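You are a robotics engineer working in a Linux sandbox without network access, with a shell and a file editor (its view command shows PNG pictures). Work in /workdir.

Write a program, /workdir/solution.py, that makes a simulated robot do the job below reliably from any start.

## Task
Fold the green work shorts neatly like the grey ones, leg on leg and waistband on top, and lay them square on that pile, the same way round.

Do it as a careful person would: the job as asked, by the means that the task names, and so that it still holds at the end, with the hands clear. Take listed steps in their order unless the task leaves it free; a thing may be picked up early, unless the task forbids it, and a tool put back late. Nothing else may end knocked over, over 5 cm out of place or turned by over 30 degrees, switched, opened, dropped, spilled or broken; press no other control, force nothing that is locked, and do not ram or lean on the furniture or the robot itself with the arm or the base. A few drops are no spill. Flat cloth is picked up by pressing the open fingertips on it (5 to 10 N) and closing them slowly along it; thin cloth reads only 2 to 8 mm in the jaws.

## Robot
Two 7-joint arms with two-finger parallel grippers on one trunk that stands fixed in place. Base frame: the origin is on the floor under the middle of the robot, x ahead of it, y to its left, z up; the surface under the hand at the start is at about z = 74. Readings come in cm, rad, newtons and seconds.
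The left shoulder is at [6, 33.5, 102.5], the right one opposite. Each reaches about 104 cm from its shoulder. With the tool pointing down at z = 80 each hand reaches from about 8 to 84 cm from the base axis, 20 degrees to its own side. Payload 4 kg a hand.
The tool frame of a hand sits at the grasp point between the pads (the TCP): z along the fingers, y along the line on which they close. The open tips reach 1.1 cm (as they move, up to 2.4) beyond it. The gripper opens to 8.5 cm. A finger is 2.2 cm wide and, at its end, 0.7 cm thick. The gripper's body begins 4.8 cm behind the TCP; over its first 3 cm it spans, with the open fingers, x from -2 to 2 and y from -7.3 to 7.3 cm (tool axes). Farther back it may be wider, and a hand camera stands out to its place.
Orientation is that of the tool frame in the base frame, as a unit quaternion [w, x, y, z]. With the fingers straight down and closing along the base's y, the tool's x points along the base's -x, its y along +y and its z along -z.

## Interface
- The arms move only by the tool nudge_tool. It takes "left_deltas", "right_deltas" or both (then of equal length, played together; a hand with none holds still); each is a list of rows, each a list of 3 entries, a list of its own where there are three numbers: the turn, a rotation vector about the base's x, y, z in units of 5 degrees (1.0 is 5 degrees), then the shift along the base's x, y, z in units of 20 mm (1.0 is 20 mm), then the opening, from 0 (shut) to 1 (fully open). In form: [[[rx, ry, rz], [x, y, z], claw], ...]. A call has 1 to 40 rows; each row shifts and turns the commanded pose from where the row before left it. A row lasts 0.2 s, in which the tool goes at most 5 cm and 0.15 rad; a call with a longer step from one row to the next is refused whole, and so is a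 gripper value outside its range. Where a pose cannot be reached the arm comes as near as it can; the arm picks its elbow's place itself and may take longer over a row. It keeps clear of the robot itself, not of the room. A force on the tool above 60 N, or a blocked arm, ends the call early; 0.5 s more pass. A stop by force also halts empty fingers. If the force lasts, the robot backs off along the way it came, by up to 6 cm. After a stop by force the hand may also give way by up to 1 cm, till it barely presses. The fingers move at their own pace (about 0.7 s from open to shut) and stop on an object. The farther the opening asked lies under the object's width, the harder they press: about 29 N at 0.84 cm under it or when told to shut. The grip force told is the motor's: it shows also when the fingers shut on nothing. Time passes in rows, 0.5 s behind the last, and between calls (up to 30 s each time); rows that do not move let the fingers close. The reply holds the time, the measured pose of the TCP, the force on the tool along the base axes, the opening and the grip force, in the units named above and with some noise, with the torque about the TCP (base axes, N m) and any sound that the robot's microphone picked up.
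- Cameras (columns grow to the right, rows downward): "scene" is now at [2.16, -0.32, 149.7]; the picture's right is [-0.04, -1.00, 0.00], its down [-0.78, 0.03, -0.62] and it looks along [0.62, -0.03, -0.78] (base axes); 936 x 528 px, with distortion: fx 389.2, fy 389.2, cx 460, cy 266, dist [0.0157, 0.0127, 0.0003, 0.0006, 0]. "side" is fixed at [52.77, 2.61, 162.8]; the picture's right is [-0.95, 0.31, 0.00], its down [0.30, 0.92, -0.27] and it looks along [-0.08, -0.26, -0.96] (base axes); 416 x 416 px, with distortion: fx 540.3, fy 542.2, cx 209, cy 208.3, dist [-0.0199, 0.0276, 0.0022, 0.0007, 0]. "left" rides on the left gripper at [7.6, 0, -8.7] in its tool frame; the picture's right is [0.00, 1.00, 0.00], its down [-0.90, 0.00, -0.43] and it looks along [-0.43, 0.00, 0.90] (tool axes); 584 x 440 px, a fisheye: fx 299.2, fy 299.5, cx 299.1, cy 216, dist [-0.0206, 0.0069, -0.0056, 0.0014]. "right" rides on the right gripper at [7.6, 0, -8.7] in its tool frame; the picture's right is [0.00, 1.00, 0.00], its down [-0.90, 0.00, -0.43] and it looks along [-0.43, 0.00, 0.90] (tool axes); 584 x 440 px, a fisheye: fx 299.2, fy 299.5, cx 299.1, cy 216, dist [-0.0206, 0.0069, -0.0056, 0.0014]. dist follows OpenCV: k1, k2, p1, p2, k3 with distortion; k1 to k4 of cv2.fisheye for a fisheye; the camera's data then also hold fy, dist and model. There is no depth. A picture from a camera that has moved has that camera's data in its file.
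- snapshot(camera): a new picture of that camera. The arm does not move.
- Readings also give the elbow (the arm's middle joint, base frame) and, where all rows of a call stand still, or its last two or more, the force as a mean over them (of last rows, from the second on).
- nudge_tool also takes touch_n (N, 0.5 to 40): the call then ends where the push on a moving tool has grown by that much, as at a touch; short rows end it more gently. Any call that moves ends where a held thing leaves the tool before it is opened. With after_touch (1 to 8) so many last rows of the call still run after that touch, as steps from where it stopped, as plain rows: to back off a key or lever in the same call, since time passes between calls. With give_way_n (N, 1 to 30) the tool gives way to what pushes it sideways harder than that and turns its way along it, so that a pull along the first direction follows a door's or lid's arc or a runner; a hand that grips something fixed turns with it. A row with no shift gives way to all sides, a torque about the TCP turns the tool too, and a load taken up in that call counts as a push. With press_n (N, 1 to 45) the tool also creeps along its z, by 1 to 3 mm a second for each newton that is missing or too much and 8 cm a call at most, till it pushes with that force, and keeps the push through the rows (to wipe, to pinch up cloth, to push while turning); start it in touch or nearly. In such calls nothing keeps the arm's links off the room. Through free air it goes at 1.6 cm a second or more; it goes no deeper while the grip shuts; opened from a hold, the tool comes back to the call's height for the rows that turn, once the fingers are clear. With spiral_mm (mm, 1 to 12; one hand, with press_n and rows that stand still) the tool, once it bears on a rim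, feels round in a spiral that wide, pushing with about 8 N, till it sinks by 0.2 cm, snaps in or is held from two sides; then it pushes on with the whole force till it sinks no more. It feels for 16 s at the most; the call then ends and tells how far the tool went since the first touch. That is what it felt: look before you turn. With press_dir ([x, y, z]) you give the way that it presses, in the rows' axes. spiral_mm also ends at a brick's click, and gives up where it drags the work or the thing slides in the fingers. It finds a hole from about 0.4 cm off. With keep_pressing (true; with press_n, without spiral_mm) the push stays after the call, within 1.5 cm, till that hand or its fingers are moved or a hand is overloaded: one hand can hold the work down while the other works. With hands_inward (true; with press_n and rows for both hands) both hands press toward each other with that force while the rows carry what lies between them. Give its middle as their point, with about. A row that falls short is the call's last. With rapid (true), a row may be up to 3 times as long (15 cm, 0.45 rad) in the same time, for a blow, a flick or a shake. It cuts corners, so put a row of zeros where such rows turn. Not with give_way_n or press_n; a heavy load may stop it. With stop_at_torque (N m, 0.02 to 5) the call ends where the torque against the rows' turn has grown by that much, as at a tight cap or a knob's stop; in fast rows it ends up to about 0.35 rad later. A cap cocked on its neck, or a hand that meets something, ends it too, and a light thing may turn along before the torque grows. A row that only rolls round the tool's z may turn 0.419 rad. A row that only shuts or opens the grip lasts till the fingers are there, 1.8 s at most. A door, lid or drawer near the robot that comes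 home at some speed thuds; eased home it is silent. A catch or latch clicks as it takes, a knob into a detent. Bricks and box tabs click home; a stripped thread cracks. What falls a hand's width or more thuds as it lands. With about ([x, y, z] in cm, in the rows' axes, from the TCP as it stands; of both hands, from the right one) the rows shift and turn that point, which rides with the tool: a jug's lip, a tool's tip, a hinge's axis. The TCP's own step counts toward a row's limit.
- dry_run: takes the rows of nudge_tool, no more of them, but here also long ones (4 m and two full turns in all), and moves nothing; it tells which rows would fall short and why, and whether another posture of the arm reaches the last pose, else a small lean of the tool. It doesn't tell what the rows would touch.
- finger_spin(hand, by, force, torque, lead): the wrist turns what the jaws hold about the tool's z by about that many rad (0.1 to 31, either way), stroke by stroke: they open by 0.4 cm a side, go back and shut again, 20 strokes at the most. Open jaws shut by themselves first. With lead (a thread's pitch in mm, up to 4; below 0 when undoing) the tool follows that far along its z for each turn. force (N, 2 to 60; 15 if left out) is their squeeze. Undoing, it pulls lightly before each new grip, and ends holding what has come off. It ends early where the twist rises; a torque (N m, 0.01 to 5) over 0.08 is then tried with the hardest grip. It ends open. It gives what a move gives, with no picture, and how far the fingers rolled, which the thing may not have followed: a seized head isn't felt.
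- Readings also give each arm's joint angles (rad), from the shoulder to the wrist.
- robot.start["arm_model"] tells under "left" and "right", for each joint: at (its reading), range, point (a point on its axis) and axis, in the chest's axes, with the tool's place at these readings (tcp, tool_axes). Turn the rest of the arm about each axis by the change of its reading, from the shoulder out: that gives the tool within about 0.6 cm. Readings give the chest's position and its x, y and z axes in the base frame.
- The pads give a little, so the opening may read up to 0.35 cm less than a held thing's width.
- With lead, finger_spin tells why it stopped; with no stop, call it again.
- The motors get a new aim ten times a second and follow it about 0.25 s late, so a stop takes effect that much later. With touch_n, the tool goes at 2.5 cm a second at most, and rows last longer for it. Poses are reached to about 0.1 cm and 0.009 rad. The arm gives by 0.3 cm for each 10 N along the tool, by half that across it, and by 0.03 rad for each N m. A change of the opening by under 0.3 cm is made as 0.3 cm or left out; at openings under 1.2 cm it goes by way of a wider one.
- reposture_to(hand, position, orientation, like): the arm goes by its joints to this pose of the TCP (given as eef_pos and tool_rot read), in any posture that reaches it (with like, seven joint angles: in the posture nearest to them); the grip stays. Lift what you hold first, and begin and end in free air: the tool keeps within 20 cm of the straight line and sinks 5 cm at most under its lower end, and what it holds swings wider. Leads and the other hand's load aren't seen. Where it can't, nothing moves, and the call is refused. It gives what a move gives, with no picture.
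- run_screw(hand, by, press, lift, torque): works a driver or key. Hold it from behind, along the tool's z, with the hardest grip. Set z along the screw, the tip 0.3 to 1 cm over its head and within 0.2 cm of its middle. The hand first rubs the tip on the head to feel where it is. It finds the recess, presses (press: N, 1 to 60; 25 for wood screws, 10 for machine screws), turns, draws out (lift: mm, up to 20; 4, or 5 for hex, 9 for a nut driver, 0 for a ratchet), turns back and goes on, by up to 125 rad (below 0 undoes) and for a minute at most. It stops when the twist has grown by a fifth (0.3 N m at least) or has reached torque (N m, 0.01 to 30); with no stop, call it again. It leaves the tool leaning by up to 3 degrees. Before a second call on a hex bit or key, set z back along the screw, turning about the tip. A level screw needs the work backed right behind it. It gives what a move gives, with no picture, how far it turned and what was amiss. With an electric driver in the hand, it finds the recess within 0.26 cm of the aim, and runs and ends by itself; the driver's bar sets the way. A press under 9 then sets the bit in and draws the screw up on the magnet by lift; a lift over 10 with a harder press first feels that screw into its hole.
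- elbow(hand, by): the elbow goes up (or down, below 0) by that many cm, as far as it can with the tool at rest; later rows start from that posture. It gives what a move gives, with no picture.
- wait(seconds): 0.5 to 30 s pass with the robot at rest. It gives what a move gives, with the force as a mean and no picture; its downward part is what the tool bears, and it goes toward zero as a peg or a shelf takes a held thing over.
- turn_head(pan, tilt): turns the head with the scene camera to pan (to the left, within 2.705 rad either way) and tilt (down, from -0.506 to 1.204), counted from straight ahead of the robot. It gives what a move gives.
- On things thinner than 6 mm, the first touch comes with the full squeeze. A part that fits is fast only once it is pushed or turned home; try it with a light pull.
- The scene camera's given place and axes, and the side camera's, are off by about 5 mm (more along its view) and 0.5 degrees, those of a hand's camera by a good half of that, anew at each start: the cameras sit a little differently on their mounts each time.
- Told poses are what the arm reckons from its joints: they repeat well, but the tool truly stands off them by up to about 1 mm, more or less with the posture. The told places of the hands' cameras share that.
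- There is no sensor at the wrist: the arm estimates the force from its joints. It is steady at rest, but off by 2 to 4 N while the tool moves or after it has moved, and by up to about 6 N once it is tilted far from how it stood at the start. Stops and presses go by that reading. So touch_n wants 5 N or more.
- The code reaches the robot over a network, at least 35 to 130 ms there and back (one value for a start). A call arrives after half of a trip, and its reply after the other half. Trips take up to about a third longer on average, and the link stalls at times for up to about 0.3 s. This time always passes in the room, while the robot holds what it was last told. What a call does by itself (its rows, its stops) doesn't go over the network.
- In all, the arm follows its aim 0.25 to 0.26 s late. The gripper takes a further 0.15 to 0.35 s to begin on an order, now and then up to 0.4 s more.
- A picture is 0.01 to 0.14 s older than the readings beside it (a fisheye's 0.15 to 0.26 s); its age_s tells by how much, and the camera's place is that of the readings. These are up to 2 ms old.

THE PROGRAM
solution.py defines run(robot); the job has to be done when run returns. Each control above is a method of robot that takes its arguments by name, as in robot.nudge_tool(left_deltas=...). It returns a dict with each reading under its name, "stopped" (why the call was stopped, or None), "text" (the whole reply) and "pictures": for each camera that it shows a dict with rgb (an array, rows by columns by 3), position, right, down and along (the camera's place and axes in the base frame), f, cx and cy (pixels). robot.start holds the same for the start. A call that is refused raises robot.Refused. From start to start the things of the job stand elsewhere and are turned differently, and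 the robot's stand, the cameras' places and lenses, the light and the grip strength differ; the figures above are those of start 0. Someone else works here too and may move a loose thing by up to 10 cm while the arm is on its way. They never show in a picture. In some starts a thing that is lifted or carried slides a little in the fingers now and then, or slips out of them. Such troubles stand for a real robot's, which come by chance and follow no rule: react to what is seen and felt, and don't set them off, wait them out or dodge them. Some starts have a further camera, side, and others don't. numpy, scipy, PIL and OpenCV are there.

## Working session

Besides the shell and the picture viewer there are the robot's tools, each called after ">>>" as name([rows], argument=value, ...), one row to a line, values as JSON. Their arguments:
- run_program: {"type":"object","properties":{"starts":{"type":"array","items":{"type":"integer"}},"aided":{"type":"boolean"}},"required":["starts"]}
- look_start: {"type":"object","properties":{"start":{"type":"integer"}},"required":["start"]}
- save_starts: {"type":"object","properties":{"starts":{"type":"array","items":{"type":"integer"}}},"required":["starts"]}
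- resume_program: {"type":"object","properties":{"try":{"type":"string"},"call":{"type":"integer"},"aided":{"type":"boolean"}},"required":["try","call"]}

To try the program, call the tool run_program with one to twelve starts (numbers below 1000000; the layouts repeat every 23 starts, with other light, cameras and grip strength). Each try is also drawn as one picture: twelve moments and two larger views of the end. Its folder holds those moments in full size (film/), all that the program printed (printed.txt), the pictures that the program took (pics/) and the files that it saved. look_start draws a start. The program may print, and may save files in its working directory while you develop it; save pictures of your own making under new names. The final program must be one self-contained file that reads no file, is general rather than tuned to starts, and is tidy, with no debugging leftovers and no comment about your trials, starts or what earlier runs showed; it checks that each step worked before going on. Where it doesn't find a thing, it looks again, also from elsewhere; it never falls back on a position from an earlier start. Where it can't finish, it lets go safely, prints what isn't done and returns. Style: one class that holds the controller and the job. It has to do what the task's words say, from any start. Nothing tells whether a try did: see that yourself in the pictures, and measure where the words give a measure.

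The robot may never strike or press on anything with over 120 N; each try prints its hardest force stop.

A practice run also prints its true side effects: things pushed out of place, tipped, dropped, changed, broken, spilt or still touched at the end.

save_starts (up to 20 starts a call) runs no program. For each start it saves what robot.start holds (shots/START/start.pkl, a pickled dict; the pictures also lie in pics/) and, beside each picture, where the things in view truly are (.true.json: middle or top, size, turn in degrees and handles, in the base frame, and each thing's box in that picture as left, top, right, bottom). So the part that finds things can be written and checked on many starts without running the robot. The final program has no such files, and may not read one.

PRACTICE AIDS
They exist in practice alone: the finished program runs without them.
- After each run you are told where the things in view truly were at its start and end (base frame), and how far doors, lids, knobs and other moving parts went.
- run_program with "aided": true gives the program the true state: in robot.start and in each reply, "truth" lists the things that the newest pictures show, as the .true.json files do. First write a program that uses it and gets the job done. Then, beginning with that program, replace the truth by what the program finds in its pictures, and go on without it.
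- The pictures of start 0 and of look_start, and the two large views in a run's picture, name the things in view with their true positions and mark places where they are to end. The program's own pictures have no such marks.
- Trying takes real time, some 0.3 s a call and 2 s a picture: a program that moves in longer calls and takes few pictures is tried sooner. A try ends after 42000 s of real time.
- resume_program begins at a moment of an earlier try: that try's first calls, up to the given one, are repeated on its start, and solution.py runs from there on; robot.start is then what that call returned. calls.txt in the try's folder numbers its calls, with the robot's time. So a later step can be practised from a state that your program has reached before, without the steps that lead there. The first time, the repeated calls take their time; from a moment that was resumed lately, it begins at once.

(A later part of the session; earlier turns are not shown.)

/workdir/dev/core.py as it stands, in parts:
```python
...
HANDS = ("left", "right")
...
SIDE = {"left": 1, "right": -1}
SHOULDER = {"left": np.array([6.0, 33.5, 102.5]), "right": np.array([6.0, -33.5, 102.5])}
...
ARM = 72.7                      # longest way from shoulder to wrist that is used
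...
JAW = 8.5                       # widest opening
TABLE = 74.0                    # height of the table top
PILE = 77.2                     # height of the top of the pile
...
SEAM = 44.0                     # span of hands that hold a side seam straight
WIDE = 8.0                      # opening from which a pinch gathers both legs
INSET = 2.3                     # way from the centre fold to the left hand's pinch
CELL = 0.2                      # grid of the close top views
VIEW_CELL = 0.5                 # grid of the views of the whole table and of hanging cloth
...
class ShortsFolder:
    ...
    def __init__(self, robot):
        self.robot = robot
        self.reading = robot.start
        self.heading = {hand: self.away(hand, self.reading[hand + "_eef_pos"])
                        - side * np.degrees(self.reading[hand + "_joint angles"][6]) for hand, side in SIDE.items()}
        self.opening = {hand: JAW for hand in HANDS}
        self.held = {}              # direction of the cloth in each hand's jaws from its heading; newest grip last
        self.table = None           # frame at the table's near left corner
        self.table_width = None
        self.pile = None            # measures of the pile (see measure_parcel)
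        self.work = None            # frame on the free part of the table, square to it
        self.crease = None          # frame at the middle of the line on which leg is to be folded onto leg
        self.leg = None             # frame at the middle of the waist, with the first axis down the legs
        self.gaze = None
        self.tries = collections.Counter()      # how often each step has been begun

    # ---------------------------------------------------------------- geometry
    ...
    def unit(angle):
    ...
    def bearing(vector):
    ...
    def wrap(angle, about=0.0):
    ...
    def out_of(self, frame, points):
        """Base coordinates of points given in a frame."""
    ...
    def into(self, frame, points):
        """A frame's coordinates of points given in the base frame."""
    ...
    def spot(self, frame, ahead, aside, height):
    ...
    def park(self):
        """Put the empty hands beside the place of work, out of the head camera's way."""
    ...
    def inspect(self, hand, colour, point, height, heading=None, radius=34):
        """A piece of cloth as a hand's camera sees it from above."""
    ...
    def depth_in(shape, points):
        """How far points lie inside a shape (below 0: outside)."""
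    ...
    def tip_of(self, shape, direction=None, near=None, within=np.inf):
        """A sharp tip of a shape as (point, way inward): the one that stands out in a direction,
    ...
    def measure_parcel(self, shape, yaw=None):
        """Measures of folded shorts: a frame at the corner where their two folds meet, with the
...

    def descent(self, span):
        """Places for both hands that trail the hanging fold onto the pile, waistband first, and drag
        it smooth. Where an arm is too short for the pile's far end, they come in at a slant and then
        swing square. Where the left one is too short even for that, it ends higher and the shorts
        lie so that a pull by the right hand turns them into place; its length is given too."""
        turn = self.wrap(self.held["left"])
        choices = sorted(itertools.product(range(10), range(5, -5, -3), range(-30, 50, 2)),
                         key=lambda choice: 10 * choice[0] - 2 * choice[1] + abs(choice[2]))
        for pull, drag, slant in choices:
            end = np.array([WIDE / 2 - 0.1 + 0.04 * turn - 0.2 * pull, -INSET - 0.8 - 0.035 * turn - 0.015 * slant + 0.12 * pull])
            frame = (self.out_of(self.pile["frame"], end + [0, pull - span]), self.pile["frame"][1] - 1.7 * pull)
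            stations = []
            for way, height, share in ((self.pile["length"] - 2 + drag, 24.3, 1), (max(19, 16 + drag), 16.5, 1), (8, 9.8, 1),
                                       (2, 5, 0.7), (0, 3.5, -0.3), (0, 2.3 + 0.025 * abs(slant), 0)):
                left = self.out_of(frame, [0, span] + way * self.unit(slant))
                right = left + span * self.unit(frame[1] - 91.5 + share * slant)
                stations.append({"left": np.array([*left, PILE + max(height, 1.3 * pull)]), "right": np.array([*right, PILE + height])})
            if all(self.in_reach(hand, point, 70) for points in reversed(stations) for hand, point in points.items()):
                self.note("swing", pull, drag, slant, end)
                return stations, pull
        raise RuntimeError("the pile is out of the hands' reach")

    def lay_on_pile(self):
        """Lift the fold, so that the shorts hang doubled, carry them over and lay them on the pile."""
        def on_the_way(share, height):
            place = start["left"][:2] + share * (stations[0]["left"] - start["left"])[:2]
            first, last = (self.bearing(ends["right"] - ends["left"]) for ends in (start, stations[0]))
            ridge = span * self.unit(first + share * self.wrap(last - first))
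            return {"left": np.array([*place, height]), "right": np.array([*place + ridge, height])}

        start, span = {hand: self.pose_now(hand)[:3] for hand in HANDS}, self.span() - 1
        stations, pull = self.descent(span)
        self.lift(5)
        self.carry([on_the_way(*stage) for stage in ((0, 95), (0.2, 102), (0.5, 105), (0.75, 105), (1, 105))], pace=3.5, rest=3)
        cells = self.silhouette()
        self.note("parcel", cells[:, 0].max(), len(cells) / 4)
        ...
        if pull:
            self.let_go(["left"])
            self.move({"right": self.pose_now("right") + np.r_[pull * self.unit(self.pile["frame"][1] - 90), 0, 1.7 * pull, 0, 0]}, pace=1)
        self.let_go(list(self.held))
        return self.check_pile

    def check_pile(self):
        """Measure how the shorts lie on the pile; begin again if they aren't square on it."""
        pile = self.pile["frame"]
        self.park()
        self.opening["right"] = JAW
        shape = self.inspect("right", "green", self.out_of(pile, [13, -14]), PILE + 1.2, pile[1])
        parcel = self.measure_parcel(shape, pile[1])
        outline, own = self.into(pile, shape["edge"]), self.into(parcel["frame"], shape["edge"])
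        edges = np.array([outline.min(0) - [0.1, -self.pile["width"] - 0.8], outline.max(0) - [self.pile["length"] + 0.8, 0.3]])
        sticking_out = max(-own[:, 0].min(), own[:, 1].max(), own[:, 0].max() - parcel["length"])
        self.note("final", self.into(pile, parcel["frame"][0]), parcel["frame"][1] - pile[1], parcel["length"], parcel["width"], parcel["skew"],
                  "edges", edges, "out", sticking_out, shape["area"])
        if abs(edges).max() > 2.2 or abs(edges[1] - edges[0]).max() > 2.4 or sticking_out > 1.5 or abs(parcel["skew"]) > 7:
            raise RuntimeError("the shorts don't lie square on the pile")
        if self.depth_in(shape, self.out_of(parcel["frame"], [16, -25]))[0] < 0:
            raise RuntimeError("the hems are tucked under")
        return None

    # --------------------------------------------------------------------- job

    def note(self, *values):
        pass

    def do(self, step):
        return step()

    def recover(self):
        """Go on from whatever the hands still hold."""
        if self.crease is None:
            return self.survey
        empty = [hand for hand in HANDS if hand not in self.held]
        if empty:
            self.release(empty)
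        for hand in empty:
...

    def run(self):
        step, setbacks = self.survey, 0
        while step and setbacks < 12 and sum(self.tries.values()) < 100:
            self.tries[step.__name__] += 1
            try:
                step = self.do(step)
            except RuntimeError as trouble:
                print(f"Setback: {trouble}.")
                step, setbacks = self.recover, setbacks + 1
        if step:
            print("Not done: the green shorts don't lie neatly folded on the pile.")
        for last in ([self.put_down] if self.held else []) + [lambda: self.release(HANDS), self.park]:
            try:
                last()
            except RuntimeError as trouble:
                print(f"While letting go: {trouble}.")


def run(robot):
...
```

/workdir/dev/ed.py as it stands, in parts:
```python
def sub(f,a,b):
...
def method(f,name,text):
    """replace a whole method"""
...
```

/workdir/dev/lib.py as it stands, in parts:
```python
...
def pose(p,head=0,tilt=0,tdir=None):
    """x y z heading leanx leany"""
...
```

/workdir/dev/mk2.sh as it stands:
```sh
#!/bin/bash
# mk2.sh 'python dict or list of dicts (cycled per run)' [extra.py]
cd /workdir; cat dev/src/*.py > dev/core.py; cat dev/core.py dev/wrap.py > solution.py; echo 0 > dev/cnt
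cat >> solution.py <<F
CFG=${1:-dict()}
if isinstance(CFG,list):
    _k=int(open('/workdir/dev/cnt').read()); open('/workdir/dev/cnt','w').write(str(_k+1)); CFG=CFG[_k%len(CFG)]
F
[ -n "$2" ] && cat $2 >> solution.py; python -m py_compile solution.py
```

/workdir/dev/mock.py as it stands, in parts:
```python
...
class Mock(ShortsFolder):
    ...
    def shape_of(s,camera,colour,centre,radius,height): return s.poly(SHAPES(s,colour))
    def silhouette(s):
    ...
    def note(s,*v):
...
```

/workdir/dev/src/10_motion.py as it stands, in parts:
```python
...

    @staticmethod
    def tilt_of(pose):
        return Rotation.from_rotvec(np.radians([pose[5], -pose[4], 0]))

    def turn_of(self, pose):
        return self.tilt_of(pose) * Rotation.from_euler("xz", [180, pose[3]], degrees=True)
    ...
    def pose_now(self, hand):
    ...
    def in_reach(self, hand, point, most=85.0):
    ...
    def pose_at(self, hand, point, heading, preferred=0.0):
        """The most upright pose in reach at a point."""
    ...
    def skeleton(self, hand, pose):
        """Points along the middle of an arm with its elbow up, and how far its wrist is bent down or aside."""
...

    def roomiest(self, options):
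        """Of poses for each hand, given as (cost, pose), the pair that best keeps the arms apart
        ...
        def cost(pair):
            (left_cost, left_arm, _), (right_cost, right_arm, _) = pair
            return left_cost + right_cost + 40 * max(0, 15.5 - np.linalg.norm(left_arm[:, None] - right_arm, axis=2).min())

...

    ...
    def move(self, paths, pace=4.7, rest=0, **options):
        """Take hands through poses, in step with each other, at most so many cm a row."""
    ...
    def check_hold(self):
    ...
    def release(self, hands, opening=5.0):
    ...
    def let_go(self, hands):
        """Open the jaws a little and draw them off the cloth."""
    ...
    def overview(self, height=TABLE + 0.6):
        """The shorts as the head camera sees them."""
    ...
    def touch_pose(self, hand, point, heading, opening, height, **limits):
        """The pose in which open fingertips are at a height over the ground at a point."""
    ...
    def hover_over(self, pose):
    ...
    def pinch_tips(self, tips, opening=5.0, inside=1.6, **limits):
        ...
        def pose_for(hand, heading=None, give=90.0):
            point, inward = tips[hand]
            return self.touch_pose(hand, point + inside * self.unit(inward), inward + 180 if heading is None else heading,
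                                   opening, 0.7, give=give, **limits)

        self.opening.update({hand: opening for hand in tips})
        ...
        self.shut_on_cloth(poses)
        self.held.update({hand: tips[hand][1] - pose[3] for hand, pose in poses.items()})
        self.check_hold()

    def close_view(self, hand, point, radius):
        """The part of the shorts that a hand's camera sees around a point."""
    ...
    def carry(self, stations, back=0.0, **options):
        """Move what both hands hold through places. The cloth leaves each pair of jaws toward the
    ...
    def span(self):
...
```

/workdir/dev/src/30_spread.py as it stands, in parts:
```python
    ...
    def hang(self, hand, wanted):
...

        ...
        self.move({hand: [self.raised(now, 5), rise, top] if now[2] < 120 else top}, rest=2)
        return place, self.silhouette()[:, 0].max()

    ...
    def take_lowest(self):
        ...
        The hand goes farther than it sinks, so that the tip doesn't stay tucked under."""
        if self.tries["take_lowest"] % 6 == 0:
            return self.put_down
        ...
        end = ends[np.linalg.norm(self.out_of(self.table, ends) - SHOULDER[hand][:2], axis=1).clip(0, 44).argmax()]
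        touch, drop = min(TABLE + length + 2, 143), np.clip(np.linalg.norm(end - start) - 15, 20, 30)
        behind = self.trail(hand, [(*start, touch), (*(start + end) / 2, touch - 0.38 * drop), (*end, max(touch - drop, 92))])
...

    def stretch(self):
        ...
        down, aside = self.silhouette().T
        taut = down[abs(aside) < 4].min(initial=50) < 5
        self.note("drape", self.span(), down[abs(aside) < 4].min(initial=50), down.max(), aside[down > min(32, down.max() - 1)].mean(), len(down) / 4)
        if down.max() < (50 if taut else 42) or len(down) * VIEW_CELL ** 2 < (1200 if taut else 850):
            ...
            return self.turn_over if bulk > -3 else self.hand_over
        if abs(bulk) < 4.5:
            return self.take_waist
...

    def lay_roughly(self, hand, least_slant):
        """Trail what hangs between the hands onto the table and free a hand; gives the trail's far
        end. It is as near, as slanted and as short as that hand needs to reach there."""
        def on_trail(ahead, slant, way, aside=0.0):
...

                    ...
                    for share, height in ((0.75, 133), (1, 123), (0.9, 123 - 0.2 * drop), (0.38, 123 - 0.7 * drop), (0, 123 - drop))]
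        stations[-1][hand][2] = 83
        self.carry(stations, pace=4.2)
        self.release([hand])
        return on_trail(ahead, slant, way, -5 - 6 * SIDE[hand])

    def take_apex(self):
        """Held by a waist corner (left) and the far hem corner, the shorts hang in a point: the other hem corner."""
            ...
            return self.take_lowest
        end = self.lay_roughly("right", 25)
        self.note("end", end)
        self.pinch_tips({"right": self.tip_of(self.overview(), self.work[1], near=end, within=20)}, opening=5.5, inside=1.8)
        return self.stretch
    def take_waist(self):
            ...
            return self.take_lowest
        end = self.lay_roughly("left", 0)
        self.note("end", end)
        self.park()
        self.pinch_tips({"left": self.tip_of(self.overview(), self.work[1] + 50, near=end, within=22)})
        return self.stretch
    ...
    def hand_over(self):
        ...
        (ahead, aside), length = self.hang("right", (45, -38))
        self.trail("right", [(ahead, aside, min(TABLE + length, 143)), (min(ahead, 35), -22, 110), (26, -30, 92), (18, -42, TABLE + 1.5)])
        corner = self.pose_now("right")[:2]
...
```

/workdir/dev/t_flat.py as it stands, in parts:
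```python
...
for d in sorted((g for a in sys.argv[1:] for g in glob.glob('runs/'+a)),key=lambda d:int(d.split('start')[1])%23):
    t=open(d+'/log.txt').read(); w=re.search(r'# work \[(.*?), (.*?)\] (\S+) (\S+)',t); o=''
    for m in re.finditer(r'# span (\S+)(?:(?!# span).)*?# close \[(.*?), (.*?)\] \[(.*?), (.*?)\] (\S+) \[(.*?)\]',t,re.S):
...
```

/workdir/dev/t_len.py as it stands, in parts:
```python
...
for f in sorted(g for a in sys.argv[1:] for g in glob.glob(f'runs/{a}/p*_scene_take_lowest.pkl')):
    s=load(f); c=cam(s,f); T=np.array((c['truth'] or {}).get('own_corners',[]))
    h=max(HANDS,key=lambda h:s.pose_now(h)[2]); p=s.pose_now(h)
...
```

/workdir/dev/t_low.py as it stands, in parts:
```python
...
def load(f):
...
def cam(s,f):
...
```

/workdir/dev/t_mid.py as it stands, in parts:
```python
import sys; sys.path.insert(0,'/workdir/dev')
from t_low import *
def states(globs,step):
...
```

```bash
cd /workdir/dev && cat > z.py <<'E'
from ed import *
method('f','descent','''
    def descent(self, span):
        """Places for both hands that trail the hanging fold onto the pile, waistband first, and drag
        it smooth. Where an arm is too short for the pile's far end, they come in at a slant and then
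        swing square. Where the left one is too short even for that, they end left of the place, and
        the way that the right hand still has to pull the shorts is given too."""
        pile, aside = self.pile["frame"], -INSET - 0.7 - 0.035 * self.wrap(self.held["left"])
        ends = {"left": np.array([WIDE / 2 + 0.5, aside]), "right": np.array([WIDE / 2 + 0.3, aside - span])}
        for hand, end in ends.items():      # a hand that leans out holds the fold behind its fingertips
            reach = end - self.into(pile, SHOULDER[hand])
            end[0] += 0.1 * reach[0] * max(0, 1 - ARM / np.linalg.norm(reach))
        square = self.bearing(ends["right"] - ends["left"])
        for pull, drag, slant in sorted(itertools.product(range(10), range(5, -5, -3), range(-30, 40, 2)),
                                        key=lambda choice: 10 * choice[0] - 2 * choice[1] + abs(choice[2])):
            stations = []
            for way, height, share in ((self.pile["length"] - 2 + drag, 24.3, 1), (max(19, 16 + drag), 16.5, 1), (8, 9.8, 1),
                                       (2.5, 5, 0.6), (0.5, 3.2, -0.1), (0, 2.3 + 0.02 * abs(slant), 0)):
                left = ends["left"] + [-0.15 * pull, 1.15 * pull] + way * self.unit(slant)
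                right = left + span * self.unit(square + share * slant)
                stations.append({"left": self.spot(pile, *left, PILE + height), "right": self.spot(pile, *right, PILE + height)})
            if all(self.in_reach(hand, point, 70) for points in reversed(stations) for hand, point in points.items()):
                self.note("swing", pull, drag, slant, *ends.values())
                return stations, pull
        raise RuntimeError("the pile is out of the hands' reach")
''')
sub('f','''            self.let_go(["left"])
            self.move({"right": self.pose_now("right") + np.r_[pull * self.unit(self.pile["frame"][1] - 90), 0, 1.7 * pull, 0, 0]}, pace=1)
        self.let_go(list(self.held))
''','''            self.release(["left"], 2.2)
            self.move({"right": self.pose_now("right") + np.r_[pull * self.unit(self.pile["frame"][1] - 90), 0, 0, 0, 0]}, pace=1)
        self.release(HANDS, 3.5)
        clear = {hand: self.hover_over(self.pose_now(hand)) for hand in HANDS}
        self.move({hand: self.pose_at(hand, pose[:3], pose[3], min(30, np.linalg.norm(pose[4:]))) for hand, pose in clear.items()})
''')
method('m','let_go','')
# apex
sub('p','''        stations[-1][hand][2] = 83
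        self.carry(stations, pace=4.2)
        self.release([hand])
        return on_trail(ahead, slant, way, -5 - 6 * SIDE[hand])
''','''        stations[-1][hand][2] = 83
        stations.append({name: np.array([*point[:2], 83]) for name, point in stations[-1].items()})
        self.carry(stations, pace=4.2)
        self.release([hand])
        return on_trail(ahead, slant, way, -5 - 6 * SIDE[hand]), self.work[1] - slant
''')
sub('p','''        """Trail what hangs between the hands onto the table and free a hand; gives the trail's far
        end. It is as near, as slanted and as short as that hand needs to reach there."""''','''        """Trail what hangs between the hands onto the table and free a hand; gives the trail's far end
        and direction. It is as near, as slanted and as short as that hand needs to reach there."""''')
sub('p','''        end = self.lay_roughly("right", 25)''','''        end, direction = self.lay_roughly("right", 25)''')
sub('p','''self.work[1], near=end, within=20)''','''direction + 25, near=end, within=16)''')
sub('p','''        end = self.lay_roughly("left", 0)''','''        end, direction = self.lay_roughly("left", 0)''')
sub('p','''self.work[1] + 50, near=end, within=22)''','''direction + 50, near=end, within=22)''')
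sub('p','''        taut = down[abs(aside) < 4].min(initial=50) < 5
        self.note("drape", self.span(), down[abs(aside) < 4].min(initial=50), down.max()''','''        sag = down[abs(aside) < 4].min(initial=50)
        taut = sag < 5
        self.note("drape", self.span(), sag, down.max()''')
sub('p','if abs(bulk) < 4.5:','if abs(bulk) < 4.5 and sag > 10:')
# take_lowest
sub('p','''        if self.tries["take_lowest"] % 6 == 0:''','''        if self.tries["take_lowest"] % 6 == 0 or self.misses > 1:''')
sub('p','''        touch, drop = min(TABLE + length + 2, 143), np.clip(np.linalg.norm(end - start) - 15, 20, 30)''',
'''        touch, drop = TABLE + length + 2 - 5 * self.misses, np.clip(np.linalg.norm(end - start) - 15, 27, 30)''')
sub('p','''        return place, self.silhouette()[:, 0].max()''','''        return place, min(self.silhouette()[:, 0].max(), DIAGONAL)''')
sub('p','''(ahead, aside, min(TABLE + length, 143))''','''(ahead, aside, TABLE + length)''')
sub('h','''WIDE = 8.0 ''','''DIAGONAL = 65.0                 # the most that the shorts hang down from one hand
WIDE = 8.0 ''')
sub('h','''        self.gaze = None
''','''        self.gaze = None
        self.misses = 0             # setbacks since the last good grip
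''')
sub('j','''        empty = [hand for hand in HANDS if hand not in self.held]
        if empty:''','''        self.misses += 1
        empty = [hand for hand in HANDS if hand not in self.held]
        if empty:''')
sub('m','''        self.held.update({hand: tips[hand][1] - pose[3] for hand, pose in poses.items()})
        self.check_hold()
''','''        self.held.update({hand: tips[hand][1] - pose[3] for hand, pose in poses.items()})
        self.check_hold()
        self.misses = 0
''')
sub('m','''            return self.touch_pose(hand, point + inside * self.unit(inward), inward + 180 if heading is None else heading,
                                   opening, 0.7, give=give, **limits)
''','''            pose = self.touch_pose(hand, point + inside * self.unit(inward), inward + 180 if heading is None else heading,
                                   opening, 0.7, give=give, **limits)
            if any(self.gap(self.skeleton(hand, pose)[0], self.skeleton(other, self.pose_now(other))[0]) < 12 for other in self.held):
                raise RuntimeError("the tip of the cloth lies too near the other arm")
            return pose
''')
sub('m','''40 * max(0, 15.5 - np.linalg.norm(left_arm[:, None] - right_arm, axis=2).min())''','''40 * max(0, 15.5 - self.gap(left_arm, right_arm))''')
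sub('m','''    def roomiest(self, options):''','''    @staticmethod
    def gap(arm, other):
        return np.linalg.norm(arm[:, None] - other, axis=2).min()

    def roomiest(self, options):''')
E
python z.py && cd .. && bash dev/mk2.sh "dict(fails=3,until=330)" && python dev/mock.py; cat > dev/a.py <<'E'
import sys; sys.path.insert(0,'/workdir/dev')
from t_mid import *
o=[]
for f,s in states(['06[456]*','073*'],'stretch'):
    o.append((round(s.gap(*[s.skeleton(h,s.pose_now(h))[0] for h in HANDS]),1),f[5:]))
print(sorted(o)[:8])
for f in sorted(g for a in ['066*','073*'] for g in glob.glob(f'runs/{a}/p*_scene_take_apex.pkl')):
    s=load(f); c=cam(s,f); t=open(f.rsplit('/',1)[0]+'/log.txt').read(); m=re.findall(r'rough (\S+) (25|[34]\d) (\d+)',t)[0]; ahead,slant,way=map(float,m)
    end=s.out_of((s.out_of(s.work,[ahead,23]),s.work[1]-slant),[way,1]); sh=s.shape_of(c,'green',s.spot(s.work,20,-5,TABLE),65,TABLE+.6)
    try: p=s.tip_of(sh,s.work[1]-slant+25,near=end,within=16)[0]
    except Exception as e: print(f,e); continue
    H=np.array(c['truth']['own_corners'])[:2,:2]; print(f[5:20].replace('start',''),'%.0f/%.0f'%(np.linalg.norm(H-p,axis=1).min(),np.linalg.norm(H-end,axis=1).min()),end='; ')
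E
python dev/a.py
```

```text
0 t=139 check_pile [4, 25, 40] [0, 5, 0]
1 t=139 check_pile [4, 25, 40] [0, 5, 0] take_middle.gap=14 lay_on_pile.gap=15
2 t=141 check_pile [4, 25, 40] [0, 5, 12] take_middle.gap=13 lay_on_pile.gap=14
3 t=138 check_pile [4, 25, 40] [0, 5, 0] lay_on_pile.gap=15
4 t=139 check_pile [4, 25, 40] [0, 5, 0]
5 t=139 check_pile [1, 45, 26] [0, -4, 0] take_middle.l.steep=88 take_middle.gap=10 lay_on_pile.gap=11
6 t=138 check_pile [4, 25, 40] [0, 5, 0]
7 t=139 check_pile [4, 25, 40] [0, 5, 0] lay_on_pile.gap=15
8 t=146 check_pile [4, 25, 40] [5, 5, 34] take_middle.gap=15 lay_on_pile.gap=15 lay_on_pile.l.bend=9
9 t=140 check_pile [4, 25, 40] [0, 5, 0] lay_on_pile.gap=15
10 t=141 check_pile [4, 25, 40] [0, 5, 16]
11 t=138 check_pile [4, 25, 40] [0, 5, 0] lay_on_pile.gap=15
12 t=139 check_pile [4, 25, 40] [0, 5, 0] lay_on_pile.gap=14
13 t=139 check_pile [4, 25, 40] [0, 5, 0] lay_on_pile.gap=15
14 t=140 check_pile [4, 25, 40] [0, 5, 0] turn_over.r.steep=90 lay_again.r.steep=90 take_middle.gap=14 lay_on_pile.gap=15
15 t=137 check_pile [4, 25, 40] [0, 5, 0]
16 t=138 check_pile [4, 25, 40] [0, 5, 0] stretch.l.steep=90
17 t=136 check_pile [4, 25, 40] [0, 5, 0]
18 t=139 check_pile [-2, 45, 40] [0, 2, 0] stretch.l.steep=91 take_middle.l.steep=91 take_middle.gap=14 lay_on_pile.gap=14
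19 t=140 check_pile [4, 25, 40] [0, 5, 28] take_middle.gap=13 lay_on_pile.gap=15
20 t=139 check_pile [4, 25, 40] [0, 5, 18] take_middle.gap=12 lay_on_pile.gap=14
21 t=139 check_pile [4, 25, 40] [0, 5, 20] take_middle.gap=13 lay_on_pile.gap=15
22 t=140 check_pile [4, 25, 40] [0, 5, 26] survey.r.steep=103 take_middle.gap=14 lay_on_pile.gap=14
[(np.float64(8.2), '064_start0/ck60.pkl'), (np.float64(10.0), '065_start10/ck146.pkl'), (np.float64(14.0), '065_start10/ck44.pkl'), (np.float64(15.2), '064_start22/ck162.pkl'), (np.float64(15.5), '065_start11/ck42.pkl'), (np.float64(16.4), '065_start13/ck43.pkl'), (np.float64(16.9), '064_start22/ck46.pkl'), (np.float64(17.0), '064_start18/ck171.pkl')]
066_10/p10 4/4; 066_10/p34 9/5; 066_12/p10 3/4; 066_15/p10 4/1; 066_16/p10 1/4; 066_18/p10 4/1; 066_19/p10 3/3; 066_19/p35 11/10; 066_2/p10_ 1/2; 066_20/p10 3/1; 066_28/p10 6/1; 066_28/p15 5/3; 066_28/p24 27/27; 066_31/p21 15/16; 066_31/p35 5/11; 066_40/p10 3/3; 066_44/p10 2/2; 073_100/p1 2/3; 073_24/p10 1/3; 073_32/p10 4/2; 073_33/p10 3/0; 073_33/p37 2/3; 073_41/p11 3/3; 073_42/p10 3/4; 073_42/p28 12/6; 073_51/p10 3/3; 073_51/p15 2/1; 073_51/p24 0/2; 073_51/p29 1/3; 073_51/p30 1/3; 073_67/p10 4/3; 073_68/p13 32/39; 073_68/p28 5/3; 073_74/p10 3/2; 073_74/p38 1/4; 
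```

```bash
cd /workdir/dev && cat > z.py <<'E'
from ed import *
sub('h','''        self.gaze = None
''','''        self.allowance = np.zeros(3)        # ahead, aside and yaw by which to aim off the pile, after a miss
        self.gaze = None
''')
sub('h','''CELL = 0.2 ''','''PATIENCE = 1500.0               # seconds after which the job is given up
CELL = 0.2 ''')
sub('f','''        square = self.bearing(ends["right"] - ends["left"])
''','''        square = self.bearing(ends["right"] - ends["left"]) + self.allowance[2]
''')
sub('f','''left = ends["left"] + [-0.15 * pull''','''left = ends["left"] + self.allowance[:2] + [-0.15 * pull''')
method('f','check_pile','''
    def check_pile(self):
        """Measure how the shorts lie on the pile; begin again if they aren't neat and square on it."""
        pile = self.pile["frame"]
        self.park()
        self.opening["right"] = JAW
        shape = self.inspect("right", "green", self.out_of(pile, [13, -14]), PILE + 1.2, pile[1])
        parcel = self.measure_parcel(shape, pile[1])
        outline, own = self.into(pile, shape["edge"]), self.into(parcel["frame"], shape["edge"])
        edges = np.array([outline.min(0) - [0.1, -self.pile["width"] - 0.8], outline.max(0) - [self.pile["length"] + 0.8, 0.3]])
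        sticking_out = max(-own[:, 0].min(), own[:, 1].max(), own[:, 0].max() - parcel["length"])
        miss = np.array([*self.into(pile, parcel["frame"][0]) - [0.4, -0.4], self.wrap(parcel["frame"][1] - pile[1])])
        self.note("final", self.into(pile, parcel["frame"][0]), parcel["frame"][1] - pile[1], parcel["length"], parcel["width"], parcel["skew"],
                  "edges", edges, "out", sticking_out, shape["area"])
        faults = [fault for fault, found in (
            ("off the pile's edges", abs(edges).max() > 2.2),
            ("not the size of the grey ones", abs(edges[1] - edges[0]).max() > 2.4),
            ("not square", sticking_out > 1.5 or abs(parcel["skew"]) > 7),
            ("tucked under at the hems", self.depth_in(shape, self.out_of(parcel["frame"], [16, -25]))[0] < 0)) if found]
        if not faults:
            return None
        if self.reading["clock"] > PATIENCE - 400:
            print(f"Not done: the folded shorts are {' and '.join(faults)}.")
            return None
        print(f"The folded shorts are {' and '.join(faults)}.")
        self.allowance = np.clip(self.allowance - 0.5 * miss, [-2, -2, -6], [2, 2, 6])
        return self.take_corner
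''')
method('j','run','''
    def run(self):
        step = self.survey
        while step and self.reading["clock"] < PATIENCE and self.misses < 8:
            self.tries[step.__name__] += 1
            try:
                step = self.do(step)
            except RuntimeError as trouble:
                print(f"Setback: {trouble}.")
                step = self.recover
        if step:
            print("Not done: the green shorts don't lie neatly folded on the pile.")
        for last in ([self.put_down] if self.held else []) + [lambda: self.release(HANDS)] + ([self.park] if self.work else []):
            try:
                last()
            except RuntimeError as trouble:
                print(f"While letting go: {trouble}.")
''')
sub('j','''        if self.crease is None:
            return self.survey
        self.misses += 1
''','''        self.misses += 1
        if self.crease is None:
            return self.survey
''')
E
python z.py && cd .. && bash dev/mk2.sh "dict(fails=4,until=380)" && python dev/mock.py 0 8 && tail -32 dev/core.py; python dev/t_fin.py '066*' '073*' 2>&1 | grep -v half | cut -c1-200
```

```text
0 t=139 check_pile [4, 25, 40] [0, 5, 0]
8 t=146 check_pile [4, 25, 40] [5, 5, 34] take_middle.gap=15 lay_on_pile.gap=15 lay_on_pile.l.bend=9
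        self.misses += 1
        if self.crease is None:
            return self.survey
        empty = [hand for hand in HANDS if hand not in self.held]
        if empty:
            self.release(empty)
        for hand in empty:
            if self.pose_now(hand)[2] < TRANSIT:
                with contextlib.suppress(RuntimeError):
                    self.move({hand: self.hover_over(self.pose_now(hand))})
        return self.take_lowest if self.held else self.take_corner

    def run(self):
        step = self.survey
        while step and self.reading["clock"] < PATIENCE and self.misses < 8:
            self.tries[step.__name__] += 1
            try:
                step = self.do(step)
            except RuntimeError as trouble:
                print(f"Setback: {trouble}.")
                step = self.recover
        if step:
            print("Not done: the green shorts don't lie neatly folded on the pile.")
        for last in ([self.put_down] if self.held else []) + [lambda: self.release(HANDS)] + ([self.park] if self.work else []):
            try:
                last()
            except RuntimeError as trouble:
                print(f"While letting go: {trouble}.")


def run(robot):
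    ShortsFolder(robot).run()
066_start12/p20_r final [0.2, 0.1] 1.3 26.0 30.8 -4.3 edges [[-0.1, -0.1], [0.0, 0.7]] out 0.7 706.7 -> None
066_start15/p21_r final [0.1, 0.1] 2.3 25.9 28.8 -1.3 edges [[-0.3, 2.2], [-0.2, 1.1]] out 0.7 694.8 -> The folded shorts are off the pile's edges.
take_corner
066_start16/p24_r final [0.7, -0.2] 1.3 27.6 29.9 -2.5 edges [[-0.1, 0.6], [1.3, 0.2]] out 0.9 716.0 -> None
066_start18/p20_r final [-0.2, 1.0] 0.0 27.9 29.9 -3.4 edges [[-0.6, 1.3], [1.4, 1.0]] out 1.3 706.3 -> None
066_start19/p20_r final [-2.7, 0.4] 2.5 29.6 27.0 -3.7 edges [[-2.7, 3.9], [0.5, 1.4]] out 0.5 706.4 -> The folded shorts are off the pile's edges and not the size of the grey ones.
take_corner
066_start2/p20_ri final [-0.8, -0.2] 0.4 28.1 28.9 -1.1 edges [[-0.9, 1.4], [0.3, 0.1]] out 0.6 729.8 -> None
066_start20/p22_r final [-1.1, -0.2] 3.0 28.6 28.8 -3.6 edges [[-0.9, 1.8], [1.3, 1.1]] out 0.6 723.8 -> None
066_start40/p25_r final [0.6, 0.4] 0.4 26.0 31.5 -6.3 edges [[-0.3, -0.7], [0.5, 1.0]] out 1.1 719.8 -> None
066_start44/p25_r final [-1.4, 0.4] 1.1 28.9 28.1 -4.2 edges [[-1.6, 2.4], [1.1, 1.2]] out 0.8 692.0 -> The folded shorts are off the pile's edges and not the size of the grey ones and tucked under at
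take_corner
073_start100/p36_ final [-4.0, -0.2] 9.4 25.0 30.7 1.5 edges [[-4.6, 1.5], [-3.7, 2.8]] out 1.0 692.4 -> The folded shorts are off the pile's edges.
take_corner
073_start24/p20_r final [-0.0, -0.7] -0.8 27.7 30.1 -0.8 edges [[-0.6, -0.6], [0.3, 0.0]] out 1.0 736.1 -> None
073_start33/p22_r final [1.5, -0.8] -5.2 25.5 30.1 -1.9 edges [[-1.2, -2.3], [-0.3, -1.7]] out 0.9 705.4 -> The folded shorts are off the pile's edges.
take_corner
073_start41/p25_r final [-0.2, -0.8] -2.1 26.7 29.4 1.6 edges [[-1.1, -0.7], [-0.4, -0.8]] out 1.1 705.0 -> None
073_start42/p20_r final [0.2, -0.6] -5.1 26.6 28.9 0.0 edges [[-2.3, -0.6], [-0.3, -0.8]] out 0.6 704.8 -> The folded shorts are off the pile's edges.
take_corner
073_start67/p38_r final [-1.9, -1.0] 1.3 27.3 29.8 4.6 edges [[-2.6, -0.2], [-0.9, -0.0]] out 1.2 720.1 -> The folded shorts are off the pile's edges.
take_corner
stretch
```

```bash
cd /workdir/dev && cat > z.py <<'E'
from ed import *
sub('f','[16, -25]','[17, -26]')
sub('h','''        self.misses = 0 ''','''        self.fallback = self.survey         # the step to go back to after a setback with empty hands
        self.misses = 0 ''')
sub('j','''        return self.take_lowest if self.held else self.take_corner
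''','''        if self.held:
            self.fallback = self.take_corner
            return self.take_lowest
        return self.fallback if self.misses < 3 else self.take_corner
''')
sub('p','''        self.park()
        middle = self.overview(TABLE + 3)''','''        self.fallback = self.take_corner
        self.park()
        middle = self.overview(TABLE + 3)''')
sub('f','''        self.release(HANDS)
        return self.check_legs''','''        self.release(HANDS)
        self.fallback = self.check_legs
        return self.check_legs''')
sub('f','''        self.release(HANDS, 3.5)
''','''        self.release(HANDS, 3.5)
        self.fallback = self.check_pile
''')
sub('h','''        self.fallback = self.survey         # the step''','''        self.fallback = self.take_corner    # the step''')
E
python z.py && cd .. && bash dev/mk2.sh "dict(fails=4,until=380)" && python dev/mock.py 0 8;  python dev/t_fin.py '066*' '073*' 2>&1 | grep -i tucked | cut -c1-20
```

```text
0 t=139 check_pile [4, 25, 40] [0, 5, 0]
8 t=146 check_pile [4, 25, 40] [5, 5, 34] take_middle.gap=15 lay_on_pile.gap=15 lay_on_pile.l.bend=9
066_start18/p20_r fi
066_start19/p20_r fi
066_start44/p25_r fi
```

>>> run_program(starts=[123,97,91,65,90,56,55,23,26,30,36,37], aided=true)

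```text
start 123: the program ran to its end; ended at 186 s after 96 calls; force stops 0; side effects: none; picture: runs/074_start123/film.png
truly, at the start (base frame, cm): green shorts middle [58.7, -36.0, 77.3], its own corners (two of the hem, then the upper outer ends) [[54.4, -33.7, 74.1], [51.7, -45.2, 74.1], [61.8, -49.5, 74.4], [68.3, -35.9, 74.3]], the middle of its top edge [58.6, -43.9, 74.1], 19% lying open; notched end middle [51.7, 8.8, 82.5], turned -99.0 degrees; plain end middle [52.5, 13.5, 82.5], turned -99.0 degrees; folded grey shorts middle [43.5, -81.0, 76.4], turned -98.0 degrees; sample box middle [70.0, 6.2, 82.6], turned -99.0 degrees; folded grey shorts middle [41.4, -82.2, 74.8], turned -101.0 degrees
truly, at the end (base frame, cm): green shorts middle [41.3, -77.4, 78.3], its own corners (two of the hem, then the upper outer ends) [[47.6, -94.3, 79.2], [46.0, -94.7, 77.3], [55.6, -82.0, 79.3], [55.3, -83.1, 78.0]], the middle of its top edge [56.4, -65.1, 77.0], 29% lying open; notched end middle [51.7, 8.8, 82.5], turned -99.0 degrees; plain end middle [52.5, 13.5, 82.5], turned -99.0 degrees; folded grey shorts middle [43.5, -81.0, 76.4], turned -98.0 degrees; folded grey shorts middle [41.4, -82.2, 74.8], turned -101.0 degrees; sample box middle [70.0, 6.2, 82.6], turned -99.0 degrees; plywood back middle [56.8, 31.2, 81.1], turned -99.0 degrees

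start 97: the program ran to its end; ended at 386 s after 195 calls; force stops 0; side effects: ws shorts is still touched; picture: runs/074_start97/film.png
truly, at the start (base frame, cm): green shorts middle [62.2, 38.5, 77.3], its own corners (two of the hem, then the upper outer ends) [[57.3, 37.9, 74.1], [61.6, 26.9, 74.1], [72.4, 29.1, 74.4], [70.1, 44.1, 74.3]], the middle of its top edge [66.7, 31.9, 74.1], 18% lying open; notched end middle [35.9, 70.8, 82.5], turned -57.0 degrees; plain end middle [33.3, 74.8, 82.5], turned -57.0 degrees; sample box middle [51.3, 81.1, 82.6], turned -57.0 degrees
truly, at the end (base frame, cm): green shorts middle [56.4, 29.3, 75.4], its own corners (two of the hem, then the upper outer ends) [[71.8, 11.0, 75.6], [83.5, 19.9, 77.7], [51.0, 51.5, 77.6], [38.0, 40.3, 78.9]], the middle of its top edge [34.5, 43.5, 74.2], 44% lying open; folded grey shorts middle [89.8, -2.2, 76.4], turned -58.0 degrees; folded grey shorts middle [88.9, -4.0, 74.8], turned -59.0 degrees; notched end middle [35.9, 70.8, 82.5], turned -57.0 degrees; plain end middle [33.3, 74.8, 82.5], turned -57.0 degrees; sample box middle [51.3, 81.1, 82.6], turned -57.0 degrees
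The lower leg doesn't lie flat.
The lower leg doesn't lie flat.
The lower leg doesn't lie flat.
The lower leg doesn't lie flat.
The lower leg doesn't lie flat.
The lower leg doesn't lie flat.
The lower leg doesn't lie flat.

start 91: the program ran to its end; ended at 381 s after 201 calls; force stops 0; side effects: ws shorts is still touched; picture: runs/074_start91/film.png
truly, at the start (base frame, cm): green shorts middle [54.2, -21.9, 77.3], its own corners (two of the hem, then the upper outer ends) [[50.0, -19.4, 74.1], [46.7, -30.7, 74.1], [56.6, -35.5, 74.4], [63.9, -22.2, 74.3]], the middle of its top edge [53.8, -29.8, 74.1], 19% lying open; notched end middle [46.3, 18.1, 82.5], turned -93.0 degrees; folded grey shorts middle [48.1, -72.0, 76.4], turned -92.0 degrees; plain end middle [46.5, 22.9, 82.5], turned -93.0 degrees; folded grey shorts middle [46.2, -73.4, 74.8], turned -94.0 degrees; sample box middle [64.8, 17.6, 82.6], turned -93.0 degrees
truly, at the end (base frame, cm): green shorts middle [50.0, -28.5, 75.6], its own corners (two of the hem, then the upper outer ends) [[71.7, -44.4, 76.6], [58.2, -51.1, 74.1], [43.6, -7.1, 77.4], [50.4, -5.8, 76.8]], the middle of its top edge [41.0, -8.9, 74.8], 46% lying open; notched end middle [46.3, 18.1, 82.5], turned -93.0 degrees; sample box middle [64.8, 17.6, 82.6], turned -93.0 degrees; plain end middle [46.5, 22.9, 82.5], turned -93.0 degrees; folded grey shorts middle [48.1, -72.1, 76.4], turned -92.0 degrees; folded grey shorts middle [46.2, -73.4, 74.8], turned -94.0 degrees
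The lower leg doesn't lie flat.
The lower leg doesn't lie flat.
The lower leg doesn't lie flat.

start 65: the program ran to its end; ended at 389 s after 197 calls; force stops 0; side effects: ws shorts is still touched; picture: runs/074_start65/film.png
truly, at the start (base frame, cm): green shorts middle [51.5, -25.6, 77.3], its own corners (two of the hem, then the upper outer ends) [[47.5, -22.9, 74.1], [43.6, -34.0, 74.1], [53.2, -39.4, 74.4], [61.2, -26.5, 74.3]], the middle of its top edge [50.7, -33.5, 74.1], 18% lying open; notched end middle [53.6, 15.2, 82.5], turned -104.0 degrees; folded grey shorts middle [38.1, -73.6, 76.4], turned -103.0 degrees; plain end middle [54.8, 19.9, 82.5], turned -104.0 degrees; folded grey shorts middle [35.9, -74.6, 74.8], turned -105.0 degrees; sample box middle [71.7, 11.2, 82.6], turned -104.0 degrees
truly, at the end (base frame, cm): green shorts middle [55.0, -34.7, 76.1], its own corners (two of the hem, then the upper outer ends) [[33.6, -53.6, 74.2], [69.8, -39.8, 74.1], [50.3, -17.4, 79.6], [60.6, -28.2, 75.8]], the middle of its top edge [49.5, -15.1, 78.7], 44% lying open; notched end middle [53.6, 15.2, 82.5], turned -104.0 degrees; plain end middle [54.8, 19.9, 82.5], turned -104.0 degrees; sample box middle [71.7, 11.2, 82.6], turned -104.0 degrees
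The lower leg doesn't lie flat.
The lower leg doesn't lie flat.
The lower leg doesn't lie flat.
The lower leg doesn't lie flat.
The lower leg doesn't lie flat.
The legs don't lie evenly on each other.

start 90: the program ran to its end; ended at 408 s after 201 calls; force stops 0; side effects: ws shorts is still touched; picture: runs/074_start90/film.png
truly, at the start (base frame, cm): green shorts middle [59.9, -25.5, 77.3], its own corners (two of the hem, then the upper outer ends) [[55.4, -23.5, 74.1], [53.5, -35.1, 74.1], [63.8, -38.8, 74.4], [69.5, -24.8, 74.3]], the middle of its top edge [60.4, -33.4, 74.1], 19% lying open; notched end middle [56.0, 20.7, 82.5], turned -104.0 degrees; folded grey shorts middle [40.5, -68.2, 76.4], turned -103.0 degrees; plain end middle [57.1, 25.3, 82.5], turned -104.0 degrees; folded grey shorts middle [38.3, -69.1, 74.8], turned -105.0 degrees
truly, at the end (base frame, cm): green shorts middle [49.6, -14.6, 82.3], its own corners (two of the hem, then the upper outer ends) [[59.1, -48.7, 74.8], [41.0, -11.4, 74.2], [48.2, 0.7, 105.7], [46.9, -8.3, 75.5]], the middle of its top edge [48.7, -1.8, 90.3], 30% lying open; folded grey shorts middle [40.5, -68.2, 76.4], turned -103.0 degrees; folded grey shorts middle [38.3, -69.1, 74.8], turned -105.0 degrees; notched end middle [56.0, 20.7, 82.5], turned -104.0 degrees; plain end middle [57.1, 25.3, 82.5], turned -104.0 degrees; sample box middle [74.0, 16.6, 82.6], turned -104.0 degrees
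Setback: a move fell 34 cm short (None).

start 56: the program ran to its end; ended at 193 s after 91 calls; force stops 0; side effects: none; picture: runs/074_start56/film.png
truly, at the start (base frame, cm): green shorts middle [55.3, -11.2, 77.3], its own corners (two of the hem, then the upper outer ends) [[50.5, -11.7, 74.1], [54.6, -22.7, 74.1], [65.4, -20.7, 74.4], [63.3, -5.7, 74.3]], the middle of its top edge [59.7, -17.8, 74.1], 18% lying open; notched end middle [43.8, 29.8, 82.5], turned -78.0 degrees; plain end middle [42.8, 34.5, 82.5], turned -78.0 degrees; sample box middle [61.8, 34.1, 82.6], turned -78.0 degrees
truly, at the end (base frame, cm): green shorts middle [68.8, -54.9, 78.4], its own corners (two of the hem, then the upper outer ends) [[81.8, -66.5, 76.4], [77.7, -67.7, 77.3], [84.4, -56.1, 79.2], [83.2, -57.3, 77.7]], the middle of its top edge [79.3, -39.3, 77.9], 29% lying open; notched end middle [43.8, 29.8, 82.5], turned -78.0 degrees; plain end middle [42.8, 34.5, 82.5], turned -78.0 degrees; folded grey shorts middle [68.7, -56.9, 76.4], turned -77.0 degrees; folded grey shorts middle [67.1, -58.7, 74.8], turned -79.0 degrees; sample box middle [61.8, 34.1, 82.6], turned -78.0 degrees; plywood back middle [40.5, 52.5, 81.1], turned -78.0 degrees

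start 55: the program ran to its end; ended at 220 s after 109 calls; force stops 0; side effects: none; picture: runs/074_start55/film.png
truly, at the start (base frame, cm): green shorts middle [56.8, 3.2, 77.3], its own corners (two of the hem, then the upper outer ends) [[52.0, 2.5, 74.1], [56.5, -8.4, 74.1], [67.2, -6.0, 74.4], [64.7, 8.9, 74.3]], the middle of its top edge [61.4, -3.3, 74.1], 19% lying open; notched end middle [39.2, 41.8, 82.5], turned -77.0 degrees; sample box middle [57.2, 46.3, 82.6], turned -77.0 degrees; plain end middle [38.2, 46.5, 82.5], turned -77.0 degrees
truly, at the end (base frame, cm): green shorts middle [64.5, -44.3, 78.2], its own corners (two of the hem, then the upper outer ends) [[73.1, -58.0, 77.6], [75.4, -58.8, 78.0], [81.1, -44.8, 77.1], [80.3, -44.8, 80.2]], the middle of its top edge [75.8, -27.1, 78.5], 30% lying open; notched end middle [39.2, 41.8, 82.5], turned -77.0 degrees; plain end middle [38.2, 46.5, 82.5], turned -77.0 degrees; folded grey shorts middle [65.3, -44.5, 76.4], turned -76.0 degrees; folded grey shorts middle [63.8, -46.4, 74.8], turned -79.0 degrees; sample box middle [57.2, 46.3, 82.6], turned -77.0 degrees; plywood back middle [35.6, 64.5, 81.1], turned -77.0 degrees
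The lower leg doesn't lie flat.

start 23: the program ran to its end; ended at 385 s after 193 calls; force stops 0; side effects: ws shorts is still touched; picture: runs/074_start23/film.png
truly, at the start (base frame, cm): green shorts middle [58.8, -9.6, 77.3], its own corners (two of the hem, then the upper outer ends) [[53.9, -9.7, 74.1], [57.1, -21.0, 74.1], [68.1, -19.9, 74.4], [67.2, -4.8, 74.3]], the middle of its top edge [62.6, -16.6, 74.1], 19% lying open; notched end middle [48.2, 39.4, 82.5], turned -84.0 degrees; plain end middle [47.7, 44.2, 82.5], turned -84.0 degrees; sample box middle [66.5, 41.8, 82.6], turned -84.0 degrees; folded grey shorts middle [64.0, -49.4, 76.4], turned -83.0 degrees; folded grey shorts middle [62.3, -51.0, 74.8], turned -85.0 degrees
truly, at the end (base frame, cm): green shorts middle [45.7, -7.6, 80.4], its own corners (two of the hem, then the upper outer ends) [[75.7, -25.3, 75.4], [40.4, -32.3, 98.8], [32.5, 9.9, 89.1], [55.4, 16.3, 74.6]], the middle of its top edge [39.7, 14.9, 76.9], 56% lying open; notched end middle [48.2, 39.4, 82.5], turned -84.0 degrees; folded grey shorts middle [64.0, -49.4, 76.4], turned -83.0 degrees; plain end middle [47.7, 44.2, 82.5], turned -84.0 degrees; folded grey shorts middle [62.3, -51.0, 74.8], turned -85.0 degrees
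The lower leg doesn't lie flat.
The lower leg doesn't lie flat.
The lower leg doesn't lie flat.
The lower leg doesn't lie flat.
The lower leg doesn't lie flat.
The lower leg doesn't lie flat.
The lower leg doesn't lie flat.
The lower leg doesn't lie flat.

start 26: the program ran to its end; ended at 182 s after 92 calls; force stops 0; side effects: none; picture: runs/074_start26/film.png
truly, at the start (base frame, cm): green shorts middle [58.3, -1.3, 77.3], its own corners (two of the hem, then the upper outer ends) [[53.4, -0.6, 74.1], [54.8, -12.3, 74.1], [65.8, -12.9, 74.4], [67.3, 2.1, 74.3]], the middle of its top edge [60.9, -8.8, 74.1], 19% lying open; notched end middle [47.0, 42.3, 82.5], turned -87.0 degrees; folded grey shorts middle [58.1, -47.2, 76.4], turned -86.0 degrees; folded grey shorts middle [56.3, -48.8, 74.8], turned -88.0 degrees; plain end middle [46.7, 47.0, 82.5], turned -87.0 degrees; sample box middle [65.4, 43.7, 82.6], turned -87.0 degrees
truly, at the end (base frame, cm): green shorts middle [57.8, -45.1, 78.3], its own corners (two of the hem, then the upper outer ends) [[66.8, -60.4, 79.1], [63.3, -61.4, 78.4], [73.2, -49.4, 79.7], [72.0, -50.4, 77.9]], the middle of its top edge [72.5, -32.2, 78.1], 30% lying open; notched end middle [47.0, 42.3, 82.5], turned -87.0 degrees; plain end middle [46.7, 47.0, 82.5], turned -87.0 degrees; folded grey shorts middle [58.1, -47.2, 76.4], turned -86.0 degrees; folded grey shorts middle [56.3, -48.8, 74.8], turned -88.0 degrees; sample box middle [65.4, 43.7, 82.6], turned -87.0 degrees; plywood back middle [47.2, 65.2, 81.1], turned -87.0 degrees

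start 30: the program ran to its end; ended at 257 s after 124 calls; force stops 0; side effects: none; picture: runs/074_start30/film.png
truly, at the start (base frame, cm): green shorts middle [63.3, -1.3, 77.3], its own corners (two of the hem, then the upper outer ends) [[58.6, 0.1, 74.1], [58.0, -11.6, 74.1], [68.7, -14.1, 74.4], [72.8, 0.4, 74.3]], the middle of its top edge [64.6, -9.2, 74.1], 18% lying open; notched end middle [43.9, 42.3, 82.5], turned -80.0 degrees; sample box middle [62.0, 45.8, 82.6], turned -80.0 degrees; plain end middle [43.1, 47.0, 82.5], turned -80.0 degrees
truly, at the end (base frame, cm): green shorts middle [65.3, -43.9, 78.2], its own corners (two of the hem, then the upper outer ends) [[76.2, -57.9, 78.3], [74.1, -60.0, 78.0], [79.5, -46.7, 79.7], [80.1, -46.7, 78.3]], the middle of its top edge [77.9, -28.9, 77.8], 30% lying open; notched end middle [43.9, 42.3, 82.5], turned -80.0 degrees; plain end middle [43.1, 47.0, 82.5], turned -80.0 degrees; folded grey shorts middle [65.0, -45.4, 76.4], turned -79.0 degrees; folded grey shorts middle [63.4, -47.1, 74.8], turned -82.0 degrees; sample box middle [62.0, 45.8, 82.6], turned -80.0 degrees; plywood back middle [41.5, 65.1, 81.1], turned -80.0 degrees
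The lower leg doesn't lie flat.
The lower leg doesn't lie flat.

start 36: the program ran to its end; ended at 223 s after 108 calls; force stops 0; side effects: none; picture: runs/074_start36/film.png
truly, at the start (base frame, cm): green shorts middle [49.9, 5.1, 77.3], its own corners (two of the hem, then the upper outer ends) [[45.3, 6.6, 74.1], [44.7, -5.2, 74.1], [55.5, -7.6, 74.4], [59.4, 7.0, 74.3]], the middle of its top edge [51.4, -2.7, 74.1], 19% lying open; sample box middle [58.9, 49.7, 82.6], turned -85.0 degrees; notched end middle [40.5, 47.8, 82.5], turned -85.0 degrees; plain end middle [40.1, 52.6, 82.5], turned -85.0 degrees; folded grey shorts middle [54.0, -41.3, 76.4], turned -84.0 degrees; folded grey shorts middle [52.3, -43.0, 74.8], turned -87.0 degrees
truly, at the end (base frame, cm): green shorts middle [53.4, -39.5, 78.4], its own corners (two of the hem, then the upper outer ends) [[58.2, -53.8, 78.4], [63.6, -53.5, 77.2], [69.5, -43.4, 77.1], [69.2, -43.2, 79.8]], the middle of its top edge [67.5, -25.3, 78.8], 29% lying open; notched end middle [40.5, 47.8, 82.5], turned -85.0 degrees; plain end middle [40.1, 52.6, 82.5], turned -85.0 degrees; folded grey shorts middle [54.0, -41.3, 76.4], turned -84.0 degrees; folded grey shorts middle [52.3, -43.0, 74.8], turned -87.0 degrees; sample box middle [58.9, 49.7, 82.6], turned -85.0 degrees
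The lower leg doesn't lie flat.

start 37: the program ran to its end; ended at 194 s after 91 calls; force stops 0; side effects: none; picture: runs/074_start37/film.png
truly, at the start (base frame, cm): green shorts middle [42.0, -10.2, 77.3], its own corners (two of the hem, then the upper outer ends) [[37.3, -8.9, 74.1], [37.1, -20.7, 74.1], [47.8, -22.8, 74.4], [51.4, -8.1, 74.3]], the middle of its top edge [43.6, -18.0, 74.1], 19% lying open; notched end middle [37.5, 30.5, 82.5], turned -91.0 degrees; folded grey shorts middle [41.8, -59.6, 76.4], turned -90.0 degrees; plain end middle [37.6, 35.3, 82.5], turned -91.0 degrees; folded grey shorts middle [39.9, -61.0, 74.8], turned -93.0 degrees; sample box middle [56.0, 30.5, 82.6], turned -91.0 degrees
truly, at the end (base frame, cm): green shorts middle [41.8, -57.9, 78.3], its own corners (two of the hem, then the upper outer ends) [[49.7, -73.6, 77.6], [45.0, -72.2, 77.4], [56.5, -63.2, 78.9], [56.3, -64.1, 78.0]], the middle of its top edge [57.8, -46.3, 77.7], 30% lying open; notched end middle [37.5, 30.5, 82.5], turned -91.0 degrees; plain end middle [37.6, 35.3, 82.5], turned -91.0 degrees; folded grey shorts middle [41.8, -59.6, 76.4], turned -90.0 degrees; folded grey shorts middle [39.9, -61.0, 74.8], turned -93.0 degrees; sample box middle [56.0, 30.5, 82.6], turned -91.0 degrees; plywood back middle [39.5, 53.3, 81.1], turned -91.0 degrees
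```

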